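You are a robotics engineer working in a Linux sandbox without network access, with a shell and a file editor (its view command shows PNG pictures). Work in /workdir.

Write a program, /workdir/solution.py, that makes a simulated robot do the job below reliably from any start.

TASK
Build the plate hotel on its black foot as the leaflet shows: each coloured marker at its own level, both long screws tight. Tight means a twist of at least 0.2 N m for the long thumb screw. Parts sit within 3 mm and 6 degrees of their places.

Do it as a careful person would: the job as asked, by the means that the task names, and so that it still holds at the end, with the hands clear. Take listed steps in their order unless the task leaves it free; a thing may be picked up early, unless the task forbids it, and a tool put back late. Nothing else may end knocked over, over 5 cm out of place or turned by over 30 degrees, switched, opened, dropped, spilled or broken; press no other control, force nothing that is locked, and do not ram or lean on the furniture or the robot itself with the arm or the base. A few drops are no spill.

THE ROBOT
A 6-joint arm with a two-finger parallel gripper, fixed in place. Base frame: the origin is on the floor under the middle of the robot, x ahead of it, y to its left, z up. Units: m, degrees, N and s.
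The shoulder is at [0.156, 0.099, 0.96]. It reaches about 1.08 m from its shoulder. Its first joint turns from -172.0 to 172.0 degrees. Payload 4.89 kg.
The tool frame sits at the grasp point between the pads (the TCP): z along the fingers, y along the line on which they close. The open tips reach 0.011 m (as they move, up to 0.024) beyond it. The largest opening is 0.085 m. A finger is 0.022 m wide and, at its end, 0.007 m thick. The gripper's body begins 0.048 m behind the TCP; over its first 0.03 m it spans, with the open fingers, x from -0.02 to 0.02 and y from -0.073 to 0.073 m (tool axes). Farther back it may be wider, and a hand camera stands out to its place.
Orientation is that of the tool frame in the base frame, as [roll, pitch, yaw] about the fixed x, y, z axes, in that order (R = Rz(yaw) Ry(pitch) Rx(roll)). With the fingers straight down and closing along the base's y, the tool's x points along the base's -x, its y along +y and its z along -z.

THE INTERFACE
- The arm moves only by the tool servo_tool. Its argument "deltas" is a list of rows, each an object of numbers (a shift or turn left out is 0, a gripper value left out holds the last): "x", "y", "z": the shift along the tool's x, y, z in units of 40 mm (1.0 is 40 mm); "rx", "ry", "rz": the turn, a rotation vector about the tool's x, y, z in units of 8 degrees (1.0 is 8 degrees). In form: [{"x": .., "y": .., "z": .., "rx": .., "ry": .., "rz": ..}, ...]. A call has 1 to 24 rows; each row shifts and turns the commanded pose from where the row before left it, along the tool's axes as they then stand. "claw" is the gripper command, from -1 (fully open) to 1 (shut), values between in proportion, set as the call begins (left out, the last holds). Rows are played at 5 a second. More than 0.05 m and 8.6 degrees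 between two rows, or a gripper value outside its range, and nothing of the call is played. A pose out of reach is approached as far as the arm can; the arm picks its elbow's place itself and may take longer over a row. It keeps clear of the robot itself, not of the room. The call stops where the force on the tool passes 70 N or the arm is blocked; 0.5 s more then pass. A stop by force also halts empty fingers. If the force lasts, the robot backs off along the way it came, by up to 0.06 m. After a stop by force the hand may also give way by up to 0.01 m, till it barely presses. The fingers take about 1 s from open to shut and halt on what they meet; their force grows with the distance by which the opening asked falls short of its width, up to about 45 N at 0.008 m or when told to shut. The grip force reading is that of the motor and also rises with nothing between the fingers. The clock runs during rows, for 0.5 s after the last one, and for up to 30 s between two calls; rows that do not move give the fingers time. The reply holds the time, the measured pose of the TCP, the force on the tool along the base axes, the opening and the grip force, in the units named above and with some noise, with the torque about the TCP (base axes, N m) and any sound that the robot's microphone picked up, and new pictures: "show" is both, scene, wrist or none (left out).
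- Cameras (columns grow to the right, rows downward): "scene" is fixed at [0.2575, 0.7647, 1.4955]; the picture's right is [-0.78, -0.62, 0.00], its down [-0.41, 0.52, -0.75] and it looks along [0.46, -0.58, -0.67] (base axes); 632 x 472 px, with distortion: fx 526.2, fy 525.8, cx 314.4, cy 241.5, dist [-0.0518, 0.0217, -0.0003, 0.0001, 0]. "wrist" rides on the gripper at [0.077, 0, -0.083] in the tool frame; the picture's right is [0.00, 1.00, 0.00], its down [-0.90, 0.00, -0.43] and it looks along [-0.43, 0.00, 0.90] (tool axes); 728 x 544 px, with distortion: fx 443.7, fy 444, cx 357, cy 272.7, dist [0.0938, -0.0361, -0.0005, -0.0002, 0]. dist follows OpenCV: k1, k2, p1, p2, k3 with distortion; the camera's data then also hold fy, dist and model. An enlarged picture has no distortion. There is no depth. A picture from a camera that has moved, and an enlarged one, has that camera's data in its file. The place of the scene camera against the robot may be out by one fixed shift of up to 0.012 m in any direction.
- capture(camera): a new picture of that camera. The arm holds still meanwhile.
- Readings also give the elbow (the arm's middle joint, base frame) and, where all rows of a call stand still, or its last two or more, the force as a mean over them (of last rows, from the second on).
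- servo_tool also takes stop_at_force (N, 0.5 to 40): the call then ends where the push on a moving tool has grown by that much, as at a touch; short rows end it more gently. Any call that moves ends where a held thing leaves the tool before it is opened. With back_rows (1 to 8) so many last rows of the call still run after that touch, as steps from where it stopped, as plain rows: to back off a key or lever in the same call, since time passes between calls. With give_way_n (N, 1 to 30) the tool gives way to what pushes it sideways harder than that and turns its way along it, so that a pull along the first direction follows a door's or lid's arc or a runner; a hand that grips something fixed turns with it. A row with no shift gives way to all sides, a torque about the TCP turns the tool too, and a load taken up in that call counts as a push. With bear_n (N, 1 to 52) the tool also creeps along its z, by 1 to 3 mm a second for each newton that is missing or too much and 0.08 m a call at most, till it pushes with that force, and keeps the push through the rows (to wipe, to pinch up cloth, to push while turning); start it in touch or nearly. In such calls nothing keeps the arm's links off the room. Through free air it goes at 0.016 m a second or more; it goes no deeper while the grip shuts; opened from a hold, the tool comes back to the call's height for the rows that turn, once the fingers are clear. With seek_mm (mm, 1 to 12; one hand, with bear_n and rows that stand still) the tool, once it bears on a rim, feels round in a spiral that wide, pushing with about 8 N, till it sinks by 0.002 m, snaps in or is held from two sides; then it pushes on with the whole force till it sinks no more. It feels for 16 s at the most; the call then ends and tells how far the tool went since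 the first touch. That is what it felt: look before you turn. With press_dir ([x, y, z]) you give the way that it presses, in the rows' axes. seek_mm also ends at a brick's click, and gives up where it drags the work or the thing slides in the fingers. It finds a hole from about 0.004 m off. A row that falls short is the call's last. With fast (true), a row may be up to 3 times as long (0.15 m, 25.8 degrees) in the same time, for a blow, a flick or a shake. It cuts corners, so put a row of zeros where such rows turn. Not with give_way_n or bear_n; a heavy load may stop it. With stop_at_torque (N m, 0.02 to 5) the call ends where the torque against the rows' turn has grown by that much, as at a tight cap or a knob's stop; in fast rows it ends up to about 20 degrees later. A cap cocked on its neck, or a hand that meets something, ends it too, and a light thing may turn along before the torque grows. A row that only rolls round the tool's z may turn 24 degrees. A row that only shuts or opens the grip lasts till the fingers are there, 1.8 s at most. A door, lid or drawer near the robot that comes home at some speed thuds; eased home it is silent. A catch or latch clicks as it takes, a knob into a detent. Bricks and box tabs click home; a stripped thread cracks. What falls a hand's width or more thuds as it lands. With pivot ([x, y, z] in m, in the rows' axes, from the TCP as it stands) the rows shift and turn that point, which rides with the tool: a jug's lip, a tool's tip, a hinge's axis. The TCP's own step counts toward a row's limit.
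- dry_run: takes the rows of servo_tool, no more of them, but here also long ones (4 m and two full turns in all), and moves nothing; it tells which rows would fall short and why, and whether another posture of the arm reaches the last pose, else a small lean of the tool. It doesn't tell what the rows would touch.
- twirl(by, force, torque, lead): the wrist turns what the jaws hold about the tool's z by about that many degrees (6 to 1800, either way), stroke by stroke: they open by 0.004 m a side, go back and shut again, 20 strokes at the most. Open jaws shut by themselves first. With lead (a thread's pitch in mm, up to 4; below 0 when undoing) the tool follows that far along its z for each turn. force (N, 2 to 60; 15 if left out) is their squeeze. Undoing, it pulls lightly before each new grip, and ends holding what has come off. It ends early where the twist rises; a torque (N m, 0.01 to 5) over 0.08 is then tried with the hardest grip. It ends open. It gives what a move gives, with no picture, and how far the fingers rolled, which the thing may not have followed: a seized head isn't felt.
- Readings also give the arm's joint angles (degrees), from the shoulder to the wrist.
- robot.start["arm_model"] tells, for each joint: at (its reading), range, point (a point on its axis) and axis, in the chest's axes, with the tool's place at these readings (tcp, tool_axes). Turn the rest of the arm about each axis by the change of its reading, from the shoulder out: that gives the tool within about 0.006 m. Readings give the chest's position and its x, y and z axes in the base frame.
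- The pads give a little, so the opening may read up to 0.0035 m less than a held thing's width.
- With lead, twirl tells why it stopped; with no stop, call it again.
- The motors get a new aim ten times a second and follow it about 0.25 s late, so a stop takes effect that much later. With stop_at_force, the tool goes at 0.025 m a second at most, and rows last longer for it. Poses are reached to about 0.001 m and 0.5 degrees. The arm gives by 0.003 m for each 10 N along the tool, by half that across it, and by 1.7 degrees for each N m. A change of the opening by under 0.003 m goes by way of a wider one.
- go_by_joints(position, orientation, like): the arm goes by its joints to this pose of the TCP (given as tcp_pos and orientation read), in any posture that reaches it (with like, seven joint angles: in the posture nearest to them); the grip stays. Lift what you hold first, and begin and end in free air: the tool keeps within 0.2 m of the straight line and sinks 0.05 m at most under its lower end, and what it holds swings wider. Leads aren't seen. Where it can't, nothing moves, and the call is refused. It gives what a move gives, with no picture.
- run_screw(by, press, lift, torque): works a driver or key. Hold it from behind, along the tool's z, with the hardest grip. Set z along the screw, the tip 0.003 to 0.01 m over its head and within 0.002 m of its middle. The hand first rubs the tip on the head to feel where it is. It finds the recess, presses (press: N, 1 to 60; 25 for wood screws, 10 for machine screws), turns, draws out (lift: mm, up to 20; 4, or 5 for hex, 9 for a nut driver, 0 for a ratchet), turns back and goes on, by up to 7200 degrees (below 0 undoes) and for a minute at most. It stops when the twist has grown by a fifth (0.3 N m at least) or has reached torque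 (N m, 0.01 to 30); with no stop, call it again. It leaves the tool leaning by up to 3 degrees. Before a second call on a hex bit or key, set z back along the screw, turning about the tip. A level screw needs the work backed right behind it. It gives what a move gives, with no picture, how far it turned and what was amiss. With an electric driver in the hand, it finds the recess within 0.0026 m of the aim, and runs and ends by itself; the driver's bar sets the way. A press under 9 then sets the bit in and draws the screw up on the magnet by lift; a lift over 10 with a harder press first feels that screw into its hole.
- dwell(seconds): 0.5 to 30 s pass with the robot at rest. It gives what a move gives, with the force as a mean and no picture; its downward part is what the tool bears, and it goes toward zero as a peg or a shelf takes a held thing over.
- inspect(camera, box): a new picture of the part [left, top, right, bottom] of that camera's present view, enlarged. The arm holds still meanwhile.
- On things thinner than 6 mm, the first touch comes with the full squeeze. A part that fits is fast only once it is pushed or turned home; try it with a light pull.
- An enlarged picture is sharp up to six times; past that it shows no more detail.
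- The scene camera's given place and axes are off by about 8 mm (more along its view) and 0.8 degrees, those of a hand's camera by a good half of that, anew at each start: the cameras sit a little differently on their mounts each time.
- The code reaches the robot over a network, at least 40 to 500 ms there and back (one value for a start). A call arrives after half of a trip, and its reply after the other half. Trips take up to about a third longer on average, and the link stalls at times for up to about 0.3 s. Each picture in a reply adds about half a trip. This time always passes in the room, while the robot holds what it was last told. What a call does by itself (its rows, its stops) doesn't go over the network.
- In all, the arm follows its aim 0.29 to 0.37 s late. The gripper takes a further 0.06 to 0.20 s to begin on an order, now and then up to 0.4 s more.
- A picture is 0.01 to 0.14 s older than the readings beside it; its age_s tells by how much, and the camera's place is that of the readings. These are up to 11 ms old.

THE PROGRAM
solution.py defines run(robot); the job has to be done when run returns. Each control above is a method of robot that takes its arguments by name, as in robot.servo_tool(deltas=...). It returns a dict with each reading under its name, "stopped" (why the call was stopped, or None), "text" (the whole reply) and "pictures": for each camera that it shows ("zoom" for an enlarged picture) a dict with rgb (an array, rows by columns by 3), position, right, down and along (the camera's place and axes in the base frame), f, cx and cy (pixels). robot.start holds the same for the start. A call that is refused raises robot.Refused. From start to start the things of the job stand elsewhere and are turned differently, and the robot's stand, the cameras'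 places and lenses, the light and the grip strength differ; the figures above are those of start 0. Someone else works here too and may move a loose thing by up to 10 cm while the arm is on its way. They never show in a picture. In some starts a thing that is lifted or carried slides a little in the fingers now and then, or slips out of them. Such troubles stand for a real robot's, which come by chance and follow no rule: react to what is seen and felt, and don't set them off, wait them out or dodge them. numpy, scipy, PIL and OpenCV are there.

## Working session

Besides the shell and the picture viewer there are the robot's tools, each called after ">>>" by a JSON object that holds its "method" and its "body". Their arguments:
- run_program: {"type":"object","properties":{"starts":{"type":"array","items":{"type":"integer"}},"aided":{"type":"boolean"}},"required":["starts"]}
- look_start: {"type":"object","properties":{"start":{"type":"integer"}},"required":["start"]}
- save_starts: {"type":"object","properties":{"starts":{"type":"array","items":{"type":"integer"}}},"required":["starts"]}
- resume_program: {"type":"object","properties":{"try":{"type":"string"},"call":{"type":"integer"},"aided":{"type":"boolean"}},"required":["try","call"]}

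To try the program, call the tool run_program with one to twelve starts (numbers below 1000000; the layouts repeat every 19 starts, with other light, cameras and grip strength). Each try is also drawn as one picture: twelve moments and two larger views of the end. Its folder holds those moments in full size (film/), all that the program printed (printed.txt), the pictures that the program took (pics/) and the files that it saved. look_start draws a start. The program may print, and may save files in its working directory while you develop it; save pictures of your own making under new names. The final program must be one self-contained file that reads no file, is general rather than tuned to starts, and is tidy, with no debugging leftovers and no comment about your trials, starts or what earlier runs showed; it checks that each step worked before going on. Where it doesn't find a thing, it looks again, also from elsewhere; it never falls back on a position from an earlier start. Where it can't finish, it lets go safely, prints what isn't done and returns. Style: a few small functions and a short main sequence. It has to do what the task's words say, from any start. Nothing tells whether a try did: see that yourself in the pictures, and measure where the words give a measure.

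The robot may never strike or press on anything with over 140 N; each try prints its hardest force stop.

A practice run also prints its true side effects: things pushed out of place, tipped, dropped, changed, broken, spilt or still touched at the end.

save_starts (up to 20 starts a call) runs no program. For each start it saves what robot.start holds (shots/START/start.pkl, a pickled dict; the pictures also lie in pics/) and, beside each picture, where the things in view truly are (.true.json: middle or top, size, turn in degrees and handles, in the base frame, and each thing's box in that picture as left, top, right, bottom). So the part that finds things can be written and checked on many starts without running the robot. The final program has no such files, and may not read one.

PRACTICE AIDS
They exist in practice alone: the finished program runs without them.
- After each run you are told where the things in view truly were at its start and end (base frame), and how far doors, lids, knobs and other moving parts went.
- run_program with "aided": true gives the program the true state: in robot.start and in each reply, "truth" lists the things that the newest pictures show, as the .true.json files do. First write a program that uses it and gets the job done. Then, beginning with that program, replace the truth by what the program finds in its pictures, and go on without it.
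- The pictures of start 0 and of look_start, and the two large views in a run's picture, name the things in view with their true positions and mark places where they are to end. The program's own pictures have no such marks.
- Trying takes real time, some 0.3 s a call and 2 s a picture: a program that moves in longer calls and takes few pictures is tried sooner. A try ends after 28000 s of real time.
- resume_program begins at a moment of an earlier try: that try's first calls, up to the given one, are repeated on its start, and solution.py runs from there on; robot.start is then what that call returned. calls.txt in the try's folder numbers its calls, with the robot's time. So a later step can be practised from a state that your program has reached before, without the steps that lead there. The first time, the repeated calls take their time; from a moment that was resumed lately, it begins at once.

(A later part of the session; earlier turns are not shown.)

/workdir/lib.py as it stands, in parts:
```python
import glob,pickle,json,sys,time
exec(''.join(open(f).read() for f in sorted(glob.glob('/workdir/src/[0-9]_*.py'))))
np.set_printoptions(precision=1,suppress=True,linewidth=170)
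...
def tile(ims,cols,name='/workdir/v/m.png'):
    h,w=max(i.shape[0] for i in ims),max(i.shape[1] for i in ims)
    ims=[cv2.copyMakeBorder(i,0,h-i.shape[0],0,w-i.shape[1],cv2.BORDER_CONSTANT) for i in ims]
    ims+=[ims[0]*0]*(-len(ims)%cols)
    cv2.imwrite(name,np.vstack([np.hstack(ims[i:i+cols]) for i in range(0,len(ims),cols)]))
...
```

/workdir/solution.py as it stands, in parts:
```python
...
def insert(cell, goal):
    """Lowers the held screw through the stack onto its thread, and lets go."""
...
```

>>> {"method": "run_program", "body": {"starts": [19000,19001,19002,19003,19006,19009,19010,19012,19014,19015,19016,19017]}}

```text
start 19000: the program ran to its end; ended at 1192 s after 413 calls; force stops 0; side effects: none; picture: runs/030_start19000/film.png
truly, at the start (base frame, m): red level marker middle [0.573, -0.008, 0.752], turned -19.0 degrees; hotel shelf middle [0.677, 0.209, 0.749], turned -94.0 degrees; spacer block middle [0.932, 0.165, 0.761], turned 45.0 degrees; yellow level marker middle [0.701, 0.062, 0.752], turned -20.0 degrees; hotel shelf middle [0.673, -0.107, 0.749], turned -89.0 degrees; spacer block middle [0.927, -0.105, 0.761], turned -47.0 degrees; green level marker middle [0.808, -0.057, 0.752], turned 114.0 degrees; hotel shelf middle [0.69, 0.34, 0.749], turned -92.0 degrees; spacer block middle [0.89, 0.304, 0.761], turned -152.0 degrees; blue level marker middle [0.859, 0.063, 0.757], turned -141.0 degrees; hotel shelf middle [0.687, -0.257, 0.749], turned -96.0 degrees; spacer block middle [0.981, -0.224, 0.761], turned -7.0 degrees; purple level marker middle [0.61, 0.058, 0.752], turned 147.0 degrees; hotel shelf middle [0.725, 0.498, 0.749], turned -73.0 degrees; head block middle [0.933, -0.314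, 0.747], turned -1.0 degrees; long thumb screw middle [0.93, 0.493, 0.846], turned -107.0 degrees
truly, at the end (base frame, m): red level marker middle [0.732, 0.086, 0.772], turned 94.0 degrees; hotel shelf middle [0.825, 0.05, 0.801], turned -90.0 degrees; spacer block middle [0.781, 0.05, 0.827], turned -90.0 degrees; yellow level marker middle [0.733, 0.086, 0.808], turned -21.0 degrees; hotel shelf middle [0.824, 0.05, 0.765], turned -90.0 degrees; spacer block middle [0.781, 0.05, 0.791], turned -90.0 degrees; green level marker middle [0.733, 0.086, 0.844], turned 83.0 degrees; hotel shelf middle [0.825, 0.05, 0.837], turned -90.0 degrees; spacer block middle [0.781, 0.05, 0.863], turned -90.0 degrees; blue level marker middle [0.734, 0.085, 0.88], turned -120.0 degrees; hotel shelf middle [0.825, 0.05, 0.873], turned -90.0 degrees; spacer block middle [0.781, 0.05, 0.899], turned -90.0 degrees; purple level marker middle [0.733, 0.085, 0.916], turned 168.0 degrees; hotel shelf middle [0.825, 0.05, 0.909], turned -90.0 degrees; head block middle [0.771, 0.05, 0.921], turned -90.0 degrees; long thumb screw middle [0.777, 0.023, 0.849], turned -150.0 degrees
A screw is tight at 0.32 N m, after 5.1 turns.
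A screw is tight at 0.32 N m, after 5.0 turns.
The plate hotel is built.

start 19001: the program ran to its end; ended at 1030 s after 370 calls; force stops 0; side effects: none; picture: runs/030_start19001/film.png
truly, at the start (base frame, m): red level marker middle [0.756, -0.074, 0.752], turned -115.0 degrees; hotel shelf middle [0.745, 0.16, 0.749], turned -90.0 degrees; spacer block middle [0.921, 0.16, 0.761], turned 162.0 degrees; yellow level marker middle [0.756, 0.02, 0.752], turned 96.0 degrees; hotel shelf middle [0.751, -0.164, 0.749], turned -87.0 degrees; spacer block middle [0.957, -0.171, 0.761], turned 150.0 degrees; green level marker middle [0.625, -0.026, 0.752], turned 107.0 degrees; hotel shelf middle [0.776, 0.278, 0.749], turned -90.0 degrees; spacer block middle [0.99, 0.301, 0.761], turned -99.0 degrees; blue level marker middle [0.756, 0.035, 0.747], turned -96.0 degrees; hotel shelf middle [0.736, -0.294, 0.749], turned -88.0 degrees; spacer block middle [0.975, -0.305, 0.761], turned -116.0 degrees; purple level marker middle [0.648, 0.075, 0.752], turned -136.0 degrees; hotel shelf middle [0.73, 0.421, 0.749], turned -105.0 degrees; head block middle [0.848, -0.449, 0.747], turned -29.0 degrees; long thumb screw middle [0.92, 0.493, 0.846], turned -96.0 degrees
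truly, at the end (base frame, m): red level marker middle [0.784, 0.037, 0.772], turned -123.0 degrees; hotel shelf middle [0.875, 0.0, 0.765], turned -90.0 degrees; spacer block middle [0.831, 0.0, 0.791], turned -90.0 degrees; yellow level marker middle [0.783, 0.036, 0.808], turned 35.0 degrees; hotel shelf middle [0.874, 0.0, 0.801], turned -90.0 degrees; spacer block middle [0.831, -0.001, 0.827], turned -90.0 degrees; green level marker middle [0.783, 0.035, 0.844], turned 95.0 degrees; hotel shelf middle [0.875, 0.0, 0.837], turned -90.0 degrees; spacer block middle [0.831, 0.0, 0.863], turned -90.0 degrees; blue level marker middle [0.783, 0.035, 0.88], turned -15.0 degrees; hotel shelf middle [0.875, 0.0, 0.873], turned -90.0 degrees; spacer block middle [0.831, 0.0, 0.899], turned -90.0 degrees; purple level marker middle [0.783, 0.035, 0.916], turned -147.0 degrees; hotel shelf middle [0.874, 0.0, 0.909], turned -90.0 degrees; head block middle [0.82, 0.0, 0.921], turned -90.0 degrees; long thumb screw middle [0.827, -0.027, 0.849], turned -146.0 degrees
A screw is tight at 0.32 N m, after 5.0 turns.
A screw is tight at 0.32 N m, after 5.1 turns.
The plate hotel is built.

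start 19002: the program ran to its end; ended at 1171 s after 398 calls; force stops 0; side effects: none; picture: runs/030_start19002/film.png
truly, at the start (base frame, m): red level marker middle [0.653, -0.154, 0.748], turned 59.0 degrees; hotel shelf middle [0.626, 0.104, 0.749], turned -90.0 degrees; spacer block middle [0.881, 0.055, 0.761], turned 63.0 degrees; yellow level marker middle [0.543, -0.062, 0.752], turned -1.0 degrees; hotel shelf middle [0.663, -0.215, 0.749], turned -93.0 degrees; spacer block middle [0.851, -0.184, 0.761], turned 6.0 degrees; green level marker middle [0.55, -0.128, 0.752], turned -120.0 degrees; hotel shelf middle [0.636, 0.24, 0.749], turned -81.0 degrees; spacer block middle [0.964, 0.212, 0.761], turned -1.0 degrees; blue level marker middle [0.512, 0.015, 0.752], turned -19.0 degrees; hotel shelf middle [0.658, -0.338, 0.749], turned -91.0 degrees; spacer block middle [0.9, -0.399, 0.761], turned -146.0 degrees; purple level marker middle [0.606, -0.051, 0.758], turned -90.0 degrees; hotel shelf middle [0.645, 0.389, 0.749], turned -90.0 degrees; head block middle [0.721, -0.469, 0.747], turned -35.0 degrees; long thumb screw middle [0.832, 0.435, 0.846], turned -58.0 degrees
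truly, at the end (base frame, m): red level marker middle [0.683, -0.014, 0.772], turned -150.0 degrees; hotel shelf middle [0.774, -0.05, 0.801], turned -90.0 degrees; spacer block middle [0.731, -0.05, 0.827], turned -90.0 degrees; yellow level marker middle [0.683, -0.013, 0.808], turned 15.0 degrees; hotel shelf middle [0.774, -0.05, 0.765], turned -90.0 degrees; spacer block middle [0.731, -0.05, 0.791], turned -90.0 degrees; green level marker middle [0.683, -0.014, 0.844], turned -86.0 degrees; hotel shelf middle [0.775, -0.05, 0.873], turned -90.0 degrees; spacer block middle [0.731, -0.05, 0.863], turned -90.0 degrees; blue level marker middle [0.684, -0.014, 0.88], turned -22.0 degrees; hotel shelf middle [0.774, -0.049, 0.837], turned -90.0 degrees; spacer block middle [0.731, -0.05, 0.899], turned -90.0 degrees; purple level marker middle [0.684, -0.014, 0.916], turned -135.0 degrees; hotel shelf middle [0.775, -0.05, 0.909], turned -90.0 degrees; head block middle [0.72, -0.05, 0.921], turned -90.0 degrees; long thumb screw middle [0.727, -0.077, 0.849], turned -142.0 degrees
Looking again: the shelf has left the fingers.
A screw is tight at 0.32 N m, after 5.0 turns.
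A screw is tight at 0.32 N m, after 5.1 turns.
The plate hotel is built.

start 19003: the program ran to its end; ended at 1622 s after 543 calls; force stops 0; side effects: none; picture: runs/030_start19003/film.png
truly, at the start (base frame, m): red level marker middle [0.591, -0.092, 0.752], turned -136.0 degrees; hotel shelf middle [0.672, 0.109, 0.749], turned -91.0 degrees; spacer block middle [0.926, 0.088, 0.761], turned -56.0 degrees; yellow level marker middle [0.826, 0.08, 0.752], turned -177.0 degrees; hotel shelf middle [0.686, -0.208, 0.749], turned -88.0 degrees; spacer block middle [0.849, -0.246, 0.761], turned -94.0 degrees; green level marker middle [0.69, -0.125, 0.752], turned -138.0 degrees; hotel shelf middle [0.673, 0.277, 0.749], turned -95.0 degrees; spacer block middle [0.886, 0.277, 0.761], turned -96.0 degrees; blue level marker middle [0.585, -0.026, 0.752], turned 70.0 degrees; hotel shelf middle [0.695, -0.342, 0.749], turned -90.0 degrees; spacer block middle [0.934, -0.458, 0.761], turned -133.0 degrees; purple level marker middle [0.699, -0.102, 0.752], turned -128.0 degrees; hotel shelf middle [0.719, 0.408, 0.749], turned -92.0 degrees; head block middle [0.706, -0.471, 0.747], turned 77.0 degrees; long thumb screw middle [0.926, 0.433, 0.846], turned -98.0 degrees
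truly, at the end (base frame, m): red level marker middle [0.733, -0.013, 0.772], turned -155.0 degrees; hotel shelf middle [0.825, -0.05, 0.801], turned -90.0 degrees; spacer block middle [0.781, -0.05, 0.791], turned -90.0 degrees; yellow level marker middle [0.734, -0.013, 0.808], turned 127.0 degrees; hotel shelf middle [0.824, -0.05, 0.765], turned -90.0 degrees; spacer block middle [0.781, -0.05, 0.827], turned -90.0 degrees; green level marker middle [0.733, -0.014, 0.844], turned 105.0 degrees; hotel shelf middle [0.825, -0.05, 0.873], turned -90.0 degrees; spacer block middle [0.781, -0.05, 0.863], turned -90.0 degrees; blue level marker middle [0.733, -0.015, 0.88], turned 46.0 degrees; hotel shelf middle [0.825, -0.049, 0.837], turned -90.0 degrees; spacer block middle [0.781, -0.05, 0.899], turned -90.0 degrees; purple level marker middle [0.733, -0.015, 0.916], turned 164.0 degrees; hotel shelf middle [0.825, -0.05, 0.909], turned -89.0 degrees; head block middle [0.77, -0.051, 0.921], turned -89.0 degrees; long thumb screw middle [0.777, -0.077, 0.849], turned -151.0 degrees
Looking again: the spacer has left the fingers.
Looking again: the spacer is not where it should be.
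Looking again: the screw has left the fingers.
A screw is tight at 0.32 N m, after 5.0 turns.
A screw is tight at 0.32 N m, after 5.0 turns.
The plate hotel is built.

start 19006: the program ran to its end; ended at 1099 s after 357 calls; force stops 0; side effects: none; picture: runs/030_start19006/film.png
truly, at the start (base frame, m): red level marker middle [0.436, -0.042, 0.752], turned 124.0 degrees; hotel shelf middle [0.529, 0.058, 0.749], turned -87.0 degrees; spacer block middle [0.758, 0.042, 0.761], turned -103.0 degrees; yellow level marker middle [0.582, -0.049, 0.748], turned -92.0 degrees; hotel shelf middle [0.545, -0.26, 0.749], turned -90.0 degrees; spacer block middle [0.754, -0.244, 0.761], turned -47.0 degrees; green level marker middle [0.44, -0.167, 0.752], turned -153.0 degrees; hotel shelf middle [0.545, 0.192, 0.749], turned -90.0 degrees; spacer block middle [0.724, 0.197, 0.761], turned 154.0 degrees; blue level marker middle [0.437, -0.082, 0.752], turned -167.0 degrees; hotel shelf middle [0.578, -0.389, 0.749], turned -88.0 degrees; spacer block middle [0.571, -0.522, 0.761], turned 35.0 degrees; purple level marker middle [0.566, -0.095, 0.752], turned -114.0 degrees; hotel shelf middle [0.523, 0.34, 0.749], turned -93.0 degrees; head block middle [0.76, -0.41, 0.747], turned -105.0 degrees; long thumb screw middle [0.848, 0.369, 0.846], turned -105.0 degrees
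truly, at the end (base frame, m): red level marker middle [0.582, -0.064, 0.772], turned 94.0 degrees; hotel shelf middle [0.674, -0.1, 0.801], turned -90.0 degrees; spacer block middle [0.631, -0.1, 0.791], turned -90.0 degrees; yellow level marker middle [0.583, -0.064, 0.808], turned 61.0 degrees; hotel shelf middle [0.674, -0.1, 0.765], turned -90.0 degrees; spacer block middle [0.631, -0.1, 0.827], turned -90.0 degrees; green level marker middle [0.583, -0.063, 0.844], turned -97.0 degrees; hotel shelf middle [0.673, -0.1, 0.873], turned -90.0 degrees; spacer block middle [0.63, -0.1, 0.863], turned -90.0 degrees; blue level marker middle [0.582, -0.064, 0.88], turned 169.0 degrees; hotel shelf middle [0.674, -0.1, 0.837], turned -91.0 degrees; spacer block middle [0.63, -0.1, 0.899], turned -90.0 degrees; purple level marker middle [0.582, -0.064, 0.916], turned -107.0 degrees; hotel shelf middle [0.673, -0.1, 0.909], turned -90.0 degrees; head block middle [0.619, -0.1, 0.921], turned -90.0 degrees; long thumb screw middle [0.627, -0.127, 0.849], turned 165.0 degrees
A screw is tight at 0.32 N m, after 5.0 turns.
A screw is tight at 0.32 N m, after 5.2 turns.
The plate hotel is built.

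start 19009: the program ran to its end; ended at 1253 s after 468 calls; force stops 0; side effects: none; picture: runs/030_start19009/film.png
truly, at the start (base frame, m): red level marker middle [0.713, 0.023, 0.747], turned -89.0 degrees; hotel shelf middle [0.687, 0.217, 0.749], turned -89.0 degrees; spacer block middle [0.888, 0.205, 0.761], turned 56.0 degrees; yellow level marker middle [0.58, 0.112, 0.752], turned 2.0 degrees; hotel shelf middle [0.743, -0.128, 0.749], turned -96.0 degrees; spacer block middle [0.917, -0.048, 0.761], turned 68.0 degrees; green level marker middle [0.75, -0.011, 0.757], turned -33.0 degrees; hotel shelf middle [0.701, 0.347, 0.749], turned -88.0 degrees; spacer block middle [0.862, 0.359, 0.761], turned -81.0 degrees; blue level marker middle [0.704, 0.107, 0.748], turned 89.0 degrees; hotel shelf middle [0.662, -0.282, 0.749], turned -87.0 degrees; spacer block middle [0.87, -0.265, 0.761], turned -175.0 degrees; purple level marker middle [0.735, 0.04, 0.751], turned 159.0 degrees; hotel shelf middle [0.756, 0.505, 0.749], turned -90.0 degrees; head block middle [0.614, -0.437, 0.747], turned 62.0 degrees; long thumb screw middle [0.956, 0.508, 0.846], turned -90.0 degrees
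truly, at the end (base frame, m): red level marker middle [0.733, 0.086, 0.772], turned 89.0 degrees; hotel shelf middle [0.825, 0.05, 0.801], turned -90.0 degrees; spacer block middle [0.781, 0.05, 0.791], turned -90.0 degrees; yellow level marker middle [0.734, 0.086, 0.808], turned -33.0 degrees; hotel shelf middle [0.825, 0.05, 0.765], turned -90.0 degrees; spacer block middle [0.781, 0.05, 0.827], turned -90.0 degrees; green level marker middle [0.733, 0.086, 0.844], turned -66.0 degrees; hotel shelf middle [0.825, 0.05, 0.837], turned -90.0 degrees; spacer block middle [0.781, 0.05, 0.863], turned -90.0 degrees; blue level marker middle [0.733, 0.086, 0.88], turned -165.0 degrees; hotel shelf middle [0.824, 0.05, 0.873], turned -90.0 degrees; spacer block middle [0.781, 0.05, 0.899], turned -90.0 degrees; purple level marker middle [0.733, 0.086, 0.916], turned 135.0 degrees; hotel shelf middle [0.825, 0.049, 0.909], turned -90.0 degrees; head block middle [0.77, 0.05, 0.921], turned -90.0 degrees; long thumb screw middle [0.777, 0.023, 0.849], turned -136.0 degrees
Looking again: the shelf is not where it should be.
A screw is tight at 0.32 N m, after 5.0 turns.
A screw is tight at 0.32 N m, after 5.1 turns.
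The plate hotel is built.

start 19010: the program ran to its end; ended at 1128 s after 383 calls; force stops 0; side effects: none; picture: runs/030_start19010/film.png
truly, at the start (base frame, m): red level marker middle [0.44, -0.091, 0.752], turned -73.0 degrees; hotel shelf middle [0.553, 0.112, 0.749], turned -90.0 degrees; spacer block middle [0.807, 0.007, 0.761], turned -11.0 degrees; yellow level marker middle [0.558, -0.003, 0.752], turned 65.0 degrees; hotel shelf middle [0.534, -0.222, 0.749], turned -92.0 degrees; spacer block middle [0.74, -0.254, 0.761], turned -170.0 degrees; green level marker middle [0.555, -0.137, 0.752], turned -146.0 degrees; hotel shelf middle [0.545, 0.242, 0.749], turned -90.0 degrees; spacer block middle [0.735, 0.191, 0.761], turned -43.0 degrees; blue level marker middle [0.433, -0.135, 0.752], turned 123.0 degrees; hotel shelf middle [0.513, -0.44, 0.749], turned -169.0 degrees; spacer block middle [0.783, -0.439, 0.761], turned 167.0 degrees; purple level marker middle [0.573, -0.043, 0.752], turned 26.0 degrees; hotel shelf middle [0.534, 0.37, 0.749], turned 85.0 degrees; head block middle [0.654, -0.432, 0.747], turned 149.0 degrees; long thumb screw middle [0.847, 0.357, 0.846], turned -122.0 degrees
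truly, at the end (base frame, m): red level marker middle [0.583, -0.014, 0.772], turned -39.0 degrees; hotel shelf middle [0.674, -0.05, 0.765], turned -90.0 degrees; spacer block middle [0.631, -0.05, 0.863], turned -90.0 degrees; yellow level marker middle [0.583, -0.015, 0.808], turned 6.0 degrees; hotel shelf middle [0.674, -0.05, 0.801], turned -89.0 degrees; spacer block middle [0.631, -0.05, 0.791], turned -90.0 degrees; green level marker middle [0.583, -0.014, 0.844], turned -125.0 degrees; hotel shelf middle [0.674, -0.05, 0.837], turned -90.0 degrees; spacer block middle [0.631, -0.05, 0.827], turned -90.0 degrees; blue level marker middle [0.582, -0.014, 0.88], turned 169.0 degrees; hotel shelf middle [0.674, -0.049, 0.873], turned -90.0 degrees; spacer block middle [0.631, -0.05, 0.899], turned -90.0 degrees; purple level marker middle [0.583, -0.014, 0.916], turned 15.0 degrees; hotel shelf middle [0.674, -0.051, 0.909], turned -90.0 degrees; head block middle [0.619, -0.05, 0.921], turned -90.0 degrees; long thumb screw middle [0.627, -0.077, 0.849], turned -166.0 degrees
A screw is tight at 0.32 N m, after 5.2 turns.
A screw is tight at 0.32 N m, after 5.0 turns.
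The plate hotel is built.

start 19012: the program ran to its end; ended at 1360 s after 466 calls; force stops 0; side effects: none; picture: runs/030_start19012/film.png
truly, at the start (base frame, m): red level marker middle [0.597, -0.108, 0.752], turned 130.0 degrees; hotel shelf middle [0.595, 0.11, 0.749], turned -90.0 degrees; spacer block middle [0.833, 0.085, 0.761], turned 73.0 degrees; yellow level marker middle [0.679, 0.031, 0.752], turned 176.0 degrees; hotel shelf middle [0.591, -0.206, 0.749], turned -90.0 degrees; spacer block middle [0.803, -0.167, 0.761], turned 2.0 degrees; green level marker middle [0.485, -0.12, 0.752], turned 120.0 degrees; hotel shelf middle [0.588, 0.229, 0.749], turned -89.0 degrees; spacer block middle [0.767, 0.215, 0.761], turned -84.0 degrees; blue level marker middle [0.606, -0.048, 0.752], turned 79.0 degrees; hotel shelf middle [0.586, -0.343, 0.749], turned -80.0 degrees; spacer block middle [0.771, -0.364, 0.761], turned -14.0 degrees; purple level marker middle [0.616, 0.031, 0.752], turned 121.0 degrees; hotel shelf middle [0.635, 0.401, 0.749], turned -75.0 degrees; head block middle [0.635, -0.512, 0.747], turned 8.0 degrees; long thumb screw middle [0.79, 0.4, 0.846], turned -88.0 degrees
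truly, at the end (base frame, m): red level marker middle [0.633, -0.014, 0.772], turned 148.0 degrees; hotel shelf middle [0.724, -0.05, 0.765], turned -90.0 degrees; spacer block middle [0.681, -0.05, 0.827], turned -90.0 degrees; yellow level marker middle [0.632, -0.014, 0.808], turned -133.0 degrees; hotel shelf middle [0.724, -0.05, 0.801], turned -90.0 degrees; spacer block middle [0.681, -0.05, 0.791], turned -90.0 degrees; green level marker middle [0.633, -0.014, 0.844], turned 152.0 degrees; hotel shelf middle [0.724, -0.05, 0.837], turned -90.0 degrees; spacer block middle [0.681, -0.05, 0.863], turned -90.0 degrees; blue level marker middle [0.632, -0.013, 0.88], turned 74.0 degrees; hotel shelf middle [0.724, -0.05, 0.873], turned -90.0 degrees; spacer block middle [0.681, -0.049, 0.899], turned -90.0 degrees; purple level marker middle [0.633, -0.013, 0.916], turned 157.0 degrees; hotel shelf middle [0.724, -0.05, 0.909], turned -90.0 degrees; head block middle [0.67, -0.05, 0.921], turned -90.0 degrees; long thumb screw middle [0.677, -0.077, 0.849], turned -177.0 degrees
Looking again: the spacer has left the fingers.
Looking again: the head block has left the fingers.
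Looking again: the screw has left the fingers.
A screw is tight at 0.32 N m, after 5.0 turns.
A screw is tight at 0.32 N m, after 5.1 turns.
The plate hotel is built.

start 19014: the program ran to its end; ended at 1134 s after 376 calls; force stops 0; side effects: none; picture: runs/030_start19014/film.png
truly, at the start (base frame, m): red level marker middle [0.554, -0.038, 0.752], turned -56.0 degrees; hotel shelf middle [0.546, 0.162, 0.749], turned -87.0 degrees; spacer block middle [0.783, 0.126, 0.761], turned 54.0 degrees; yellow level marker middle [0.556, 0.044, 0.752], turned -139.0 degrees; hotel shelf middle [0.538, -0.153, 0.749], turned -90.0 degrees; spacer block middle [0.742, -0.222, 0.761], turned 180.0 degrees; green level marker middle [0.453, -0.072, 0.752], turned -171.0 degrees; hotel shelf middle [0.536, 0.29, 0.749], turned -89.0 degrees; spacer block middle [0.715, 0.298, 0.761], turned -78.0 degrees; blue level marker middle [0.428, 0.01, 0.752], turned 142.0 degrees; hotel shelf middle [0.53, -0.295, 0.749], turned 100.0 degrees; spacer block middle [0.742, -0.355, 0.761], turned -158.0 degrees; purple level marker middle [0.419, -0.028, 0.752], turned 10.0 degrees; hotel shelf middle [0.548, 0.452, 0.749], turned -81.0 degrees; head block middle [0.557, -0.43, 0.747], turned 164.0 degrees; long thumb screw middle [0.825, 0.443, 0.846], turned -88.0 degrees
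truly, at the end (base frame, m): red level marker middle [0.583, 0.036, 0.772], turned -56.0 degrees; hotel shelf middle [0.674, 0.0, 0.765], turned -90.0 degrees; spacer block middle [0.631, -0.001, 0.827], turned -90.0 degrees; yellow level marker middle [0.583, 0.035, 0.808], turned -82.0 degrees; hotel shelf middle [0.674, 0.0, 0.801], turned -90.0 degrees; spacer block middle [0.631, 0.0, 0.791], turned -90.0 degrees; green level marker middle [0.583, 0.035, 0.844], turned -165.0 degrees; hotel shelf middle [0.675, 0.0, 0.873], turned -90.0 degrees; spacer block middle [0.631, -0.001, 0.863], turned -90.0 degrees; blue level marker middle [0.583, 0.036, 0.88], turned -169.0 degrees; hotel shelf middle [0.674, 0.0, 0.837], turned -89.0 degrees; spacer block middle [0.632, 0.0, 0.899], turned -90.0 degrees; purple level marker middle [0.584, 0.036, 0.916], turned 44.0 degrees; hotel shelf middle [0.675, 0.0, 0.909], turned -90.0 degrees; head block middle [0.62, 0.0, 0.921], turned -90.0 degrees; long thumb screw middle [0.627, -0.027, 0.849], turned -144.0 degrees
Looking again: the shelf is not where it should be.
A screw is tight at 0.32 N m, after 5.0 turns.
A screw is tight at 0.32 N m, after 5.0 turns.
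The plate hotel is built.

start 19015: the program ran to its end; ended at 1096 s after 355 calls; force stops 0; side effects: none; picture: runs/030_start19015/film.png
truly, at the start (base frame, m): red level marker middle [0.585, -0.191, 0.752], turned -85.0 degrees; hotel shelf middle [0.706, 0.017, 0.749], turned -92.0 degrees; spacer block middle [0.889, -0.013, 0.761], turned -65.0 degrees; yellow level marker middle [0.58, -0.071, 0.752], turned 171.0 degrees; hotel shelf middle [0.695, -0.31, 0.749], turned -90.0 degrees; spacer block middle [0.923, -0.311, 0.761], turned -58.0 degrees; green level marker middle [0.6, -0.223, 0.752], turned -175.0 degrees; hotel shelf middle [0.67, 0.146, 0.749], turned -90.0 degrees; spacer block middle [0.956, 0.147, 0.761], turned -67.0 degrees; blue level marker middle [0.577, -0.14, 0.752], turned 33.0 degrees; hotel shelf middle [0.673, -0.457, 0.749], turned -85.0 degrees; spacer block middle [0.772, -0.601, 0.761], turned -2.0 degrees; purple level marker middle [0.703, -0.143, 0.752], turned 116.0 degrees; hotel shelf middle [0.676, 0.299, 0.749], turned -106.0 degrees; head block middle [0.688, -0.71, 0.747], turned -10.0 degrees; long thumb screw middle [0.865, 0.326, 0.846], turned -101.0 degrees
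truly, at the end (base frame, m): red level marker middle [0.733, -0.115, 0.772], turned -146.0 degrees; hotel shelf middle [0.824, -0.151, 0.801], turned -90.0 degrees; spacer block middle [0.781, -0.15, 0.791], turned -90.0 degrees; yellow level marker middle [0.733, -0.115, 0.808], turned 156.0 degrees; hotel shelf middle [0.824, -0.15, 0.765], turned -90.0 degrees; spacer block middle [0.781, -0.151, 0.827], turned -90.0 degrees; green level marker middle [0.733, -0.115, 0.844], turned -165.0 degrees; hotel shelf middle [0.825, -0.15, 0.837], turned -90.0 degrees; spacer block middle [0.782, -0.15, 0.863], turned -90.0 degrees; blue level marker middle [0.734, -0.114, 0.88], turned 20.0 degrees; hotel shelf middle [0.825, -0.15, 0.873], turned -90.0 degrees; spacer block middle [0.781, -0.15, 0.899], turned -90.0 degrees; purple level marker middle [0.734, -0.114, 0.916], turned 178.0 degrees; hotel shelf middle [0.825, -0.15, 0.909], turned -90.0 degrees; head block middle [0.77, -0.15, 0.921], turned -91.0 degrees; long thumb screw middle [0.777, -0.177, 0.849], turned -148.0 degrees
A screw is tight at 0.32 N m, after 4.9 turns.
A screw is tight at 0.32 N m, after 5.1 turns.
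The plate hotel is built.

start 19016: the program ran to its end; ended at 954 s after 341 calls; force stops 0; side effects: none; picture: runs/030_start19016/film.png
truly, at the start (base frame, m): red level marker middle [0.43, -0.074, 0.752], turned -67.0 degrees; hotel shelf middle [0.546, 0.165, 0.749], turned -95.0 degrees; spacer block middle [0.782, 0.168, 0.761], turned 40.0 degrees; yellow level marker middle [0.441, 0.052, 0.752], turned -32.0 degrees; hotel shelf middle [0.545, -0.16, 0.749], turned -90.0 degrees; spacer block middle [0.76, -0.147, 0.761], turned -106.0 degrees; green level marker middle [0.417, -0.235, 0.752], turned 35.0 degrees; hotel shelf middle [0.551, 0.3, 0.749], turned -90.0 degrees; spacer block middle [0.836, 0.317, 0.761], turned -69.0 degrees; blue level marker middle [0.553, 0.055, 0.752], turned 53.0 degrees; hotel shelf middle [0.576, -0.319, 0.749], turned -97.0 degrees; spacer block middle [0.666, -0.45, 0.761], turned -90.0 degrees; purple level marker middle [0.431, 0.015, 0.752], turned -50.0 degrees; hotel shelf middle [0.557, 0.46, 0.749], turned -91.0 degrees; head block middle [0.473, -0.469, 0.747], turned -117.0 degrees; long thumb screw middle [0.711, 0.379, 0.846], turned -98.0 degrees
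truly, at the end (base frame, m): red level marker middle [0.583, 0.035, 0.772], turned -12.0 degrees; hotel shelf middle [0.674, 0.0, 0.801], turned -90.0 degrees; spacer block middle [0.631, 0.0, 0.827], turned -90.0 degrees; yellow level marker middle [0.583, 0.037, 0.808], turned -62.0 degrees; hotel shelf middle [0.675, 0.0, 0.765], turned -90.0 degrees; spacer block middle [0.631, 0.0, 0.791], turned -90.0 degrees; green level marker middle [0.583, 0.037, 0.844], turned 119.0 degrees; hotel shelf middle [0.674, 0.001, 0.837], turned -90.0 degrees; spacer block middle [0.631, 0.001, 0.863], turned -90.0 degrees; blue level marker middle [0.583, 0.036, 0.88], turned 54.0 degrees; hotel shelf middle [0.674, 0.001, 0.873], turned -90.0 degrees; spacer block middle [0.631, 0.0, 0.899], turned -90.0 degrees; purple level marker middle [0.583, 0.035, 0.916], turned -80.0 degrees; hotel shelf middle [0.675, 0.0, 0.909], turned -90.0 degrees; head block middle [0.62, 0.0, 0.921], turned -90.0 degrees; long thumb screw middle [0.627, -0.027, 0.849], turned -162.0 degrees
A screw is tight at 0.32 N m, after 4.9 turns.
A screw is tight at 0.32 N m, after 5.1 turns.
The plate hotel is built.

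start 19017: the program ran to its end; ended at 1421 s after 519 calls; force stops 0; side effects: none; picture: runs/030_start19017/film.png
truly, at the start (base frame, m): red level marker middle [0.589, 0.022, 0.747], turned -123.0 degrees; hotel shelf middle [0.606, 0.16, 0.749], turned -86.0 degrees; spacer block middle [0.797, 0.162, 0.761], turned 105.0 degrees; yellow level marker middle [0.631, 0.039, 0.748], turned -107.0 degrees; hotel shelf middle [0.628, -0.164, 0.749], turned -96.0 degrees; spacer block middle [0.806, -0.199, 0.761], turned 123.0 degrees; green level marker middle [0.629, -0.053, 0.752], turned 41.0 degrees; hotel shelf middle [0.598, 0.295, 0.749], turned -94.0 degrees; spacer block middle [0.795, 0.296, 0.761], turned -4.0 degrees; blue level marker middle [0.511, -0.061, 0.752], turned -75.0 degrees; hotel shelf middle [0.599, -0.3, 0.749], turned -90.0 degrees; spacer block middle [0.769, -0.461, 0.761], turned -51.0 degrees; purple level marker middle [0.604, -0.001, 0.752], turned -165.0 degrees; hotel shelf middle [0.646, 0.451, 0.749], turned -84.0 degrees; head block middle [0.636, -0.433, 0.747], turned 142.0 degrees; long thumb screw middle [0.881, 0.446, 0.846], turned -103.0 degrees
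truly, at the end (base frame, m): red level marker middle [0.632, 0.036, 0.772], turned -31.0 degrees; hotel shelf middle [0.725, 0.001, 0.801], turned -89.0 degrees; spacer block middle [0.681, 0.001, 0.791], turned -90.0 degrees; yellow level marker middle [0.633, 0.036, 0.808], turned -131.0 degrees; hotel shelf middle [0.724, 0.0, 0.765], turned -90.0 degrees; spacer block middle [0.681, 0.001, 0.827], turned -89.0 degrees; green level marker middle [0.633, 0.036, 0.844], turned 68.0 degrees; hotel shelf middle [0.725, 0.001, 0.837], turned -89.0 degrees; spacer block middle [0.681, 0.001, 0.863], turned -90.0 degrees; blue level marker middle [0.633, 0.035, 0.88], turned 30.0 degrees; hotel shelf middle [0.724, 0.0, 0.873], turned -90.0 degrees; spacer block middle [0.681, 0.0, 0.899], turned -90.0 degrees; purple level marker middle [0.632, 0.036, 0.916], turned -158.0 degrees; hotel shelf middle [0.724, 0.0, 0.909], turned -89.0 degrees; head block middle [0.669, 0.0, 0.921], turned -90.0 degrees; long thumb screw middle [0.677, -0.027, 0.849], turned -160.0 degrees
Looking again: the red marker has left the fingers.
Looking again: the spacer has left the fingers.
A screw is tight at 0.32 N m, after 4.8 turns.
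A screw is tight at 0.32 N m, after 5.1 turns.
The plate hotel is built.
```

```bash
cd /workdir; md5sum solution.py; cat > /tmp/a.py <<'EOF'
import sys,warnings; sys.path.insert(0,'/workdir'); warnings.simplefilter('ignore')
from lib import *
ims=[]
for r in sorted(glob.glob('/workdir/runs/030_*')):
    f=sorted(glob.glob(r+'/film/*.png'))[-1]; im=cv2.imread(f); h=cv2.cvtColor(im,cv2.COLOR_BGR2HSV)
    first=cv2.imread(sorted(glob.glob(r+'/film/*.png'))[0]); ch=cv2.absdiff(im,first).max(2)>25
    m=((h[...,0]>88)&(h[...,0]<102)&(h[...,1]>70)&(h[...,2]>60)&ch).astype(np.uint8)
    n,l,st,c=cv2.connectedComponentsWithStats(cv2.dilate(m,np.ones((5,5)))); k=1+st[1:,4].argmax(); u,v=c[k].astype(int)
    im=cv2.copyMakeBorder(im,60,60,60,60,0)[v+20:v+120,u+10:u+110]; im=cv2.resize(im,None,fx=3.8,fy=3.8,interpolation=cv2.INTER_CUBIC); im=np.clip(im*1.4,0,255).astype(np.uint8)
    cv2.putText(im,r.split('start')[1],(5,22),0,.7,(0,255,255),2); ims.append(im)
tile(ims,4)
EOF
python3 /tmp/a.py; ls runs/030_start19003 runs/030_start19012/film; tail -25 runs/030_start19012/calls.txt | tr '\n' ';'
```

```text
0d705d2b9d31fc0e44da340d738ab4da  solution.py
runs/030_start19003:
calls.txt
film
film.png
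pics
printed.txt
solution.py

runs/030_start19012/film:
00_0s.png
01_41s.png
02_96s.png
03_145s.png
04_219s.png
05_311s.png
06_388s.png
07_540s.png
08_750s.png
09_931s.png
10_1179s.png
11_1360s.png
442 1154.4 s servo_tool;443 1156.5 s servo_tool;444 1158.2 s servo_tool;445 1161.5 s servo_tool;446 1167.3 s servo_tool;447 1168.4 s servo_tool;448 1170.0 s servo_tool;449 1171.3 s servo_tool;450 1172.4 s servo_tool;451 1173.5 s servo_tool;452 1179.2 s servo_tool;453 1182.3 s servo_tool;454 1184.3 s servo_tool;455 1186.2 s servo_tool;456 1187.8 s servo_tool;457 1188.9 s servo_tool;458 1194.8 s servo_tool;459 1196.7 s servo_tool;460 1197.8 s servo_tool;461 1199.9 s servo_tool;462 1266.7 s twirl;463 1342.2 s twirl;464 1355.6 s twirl;465 1357.3 s servo_tool;466 1359.8 s servo_tool;
```

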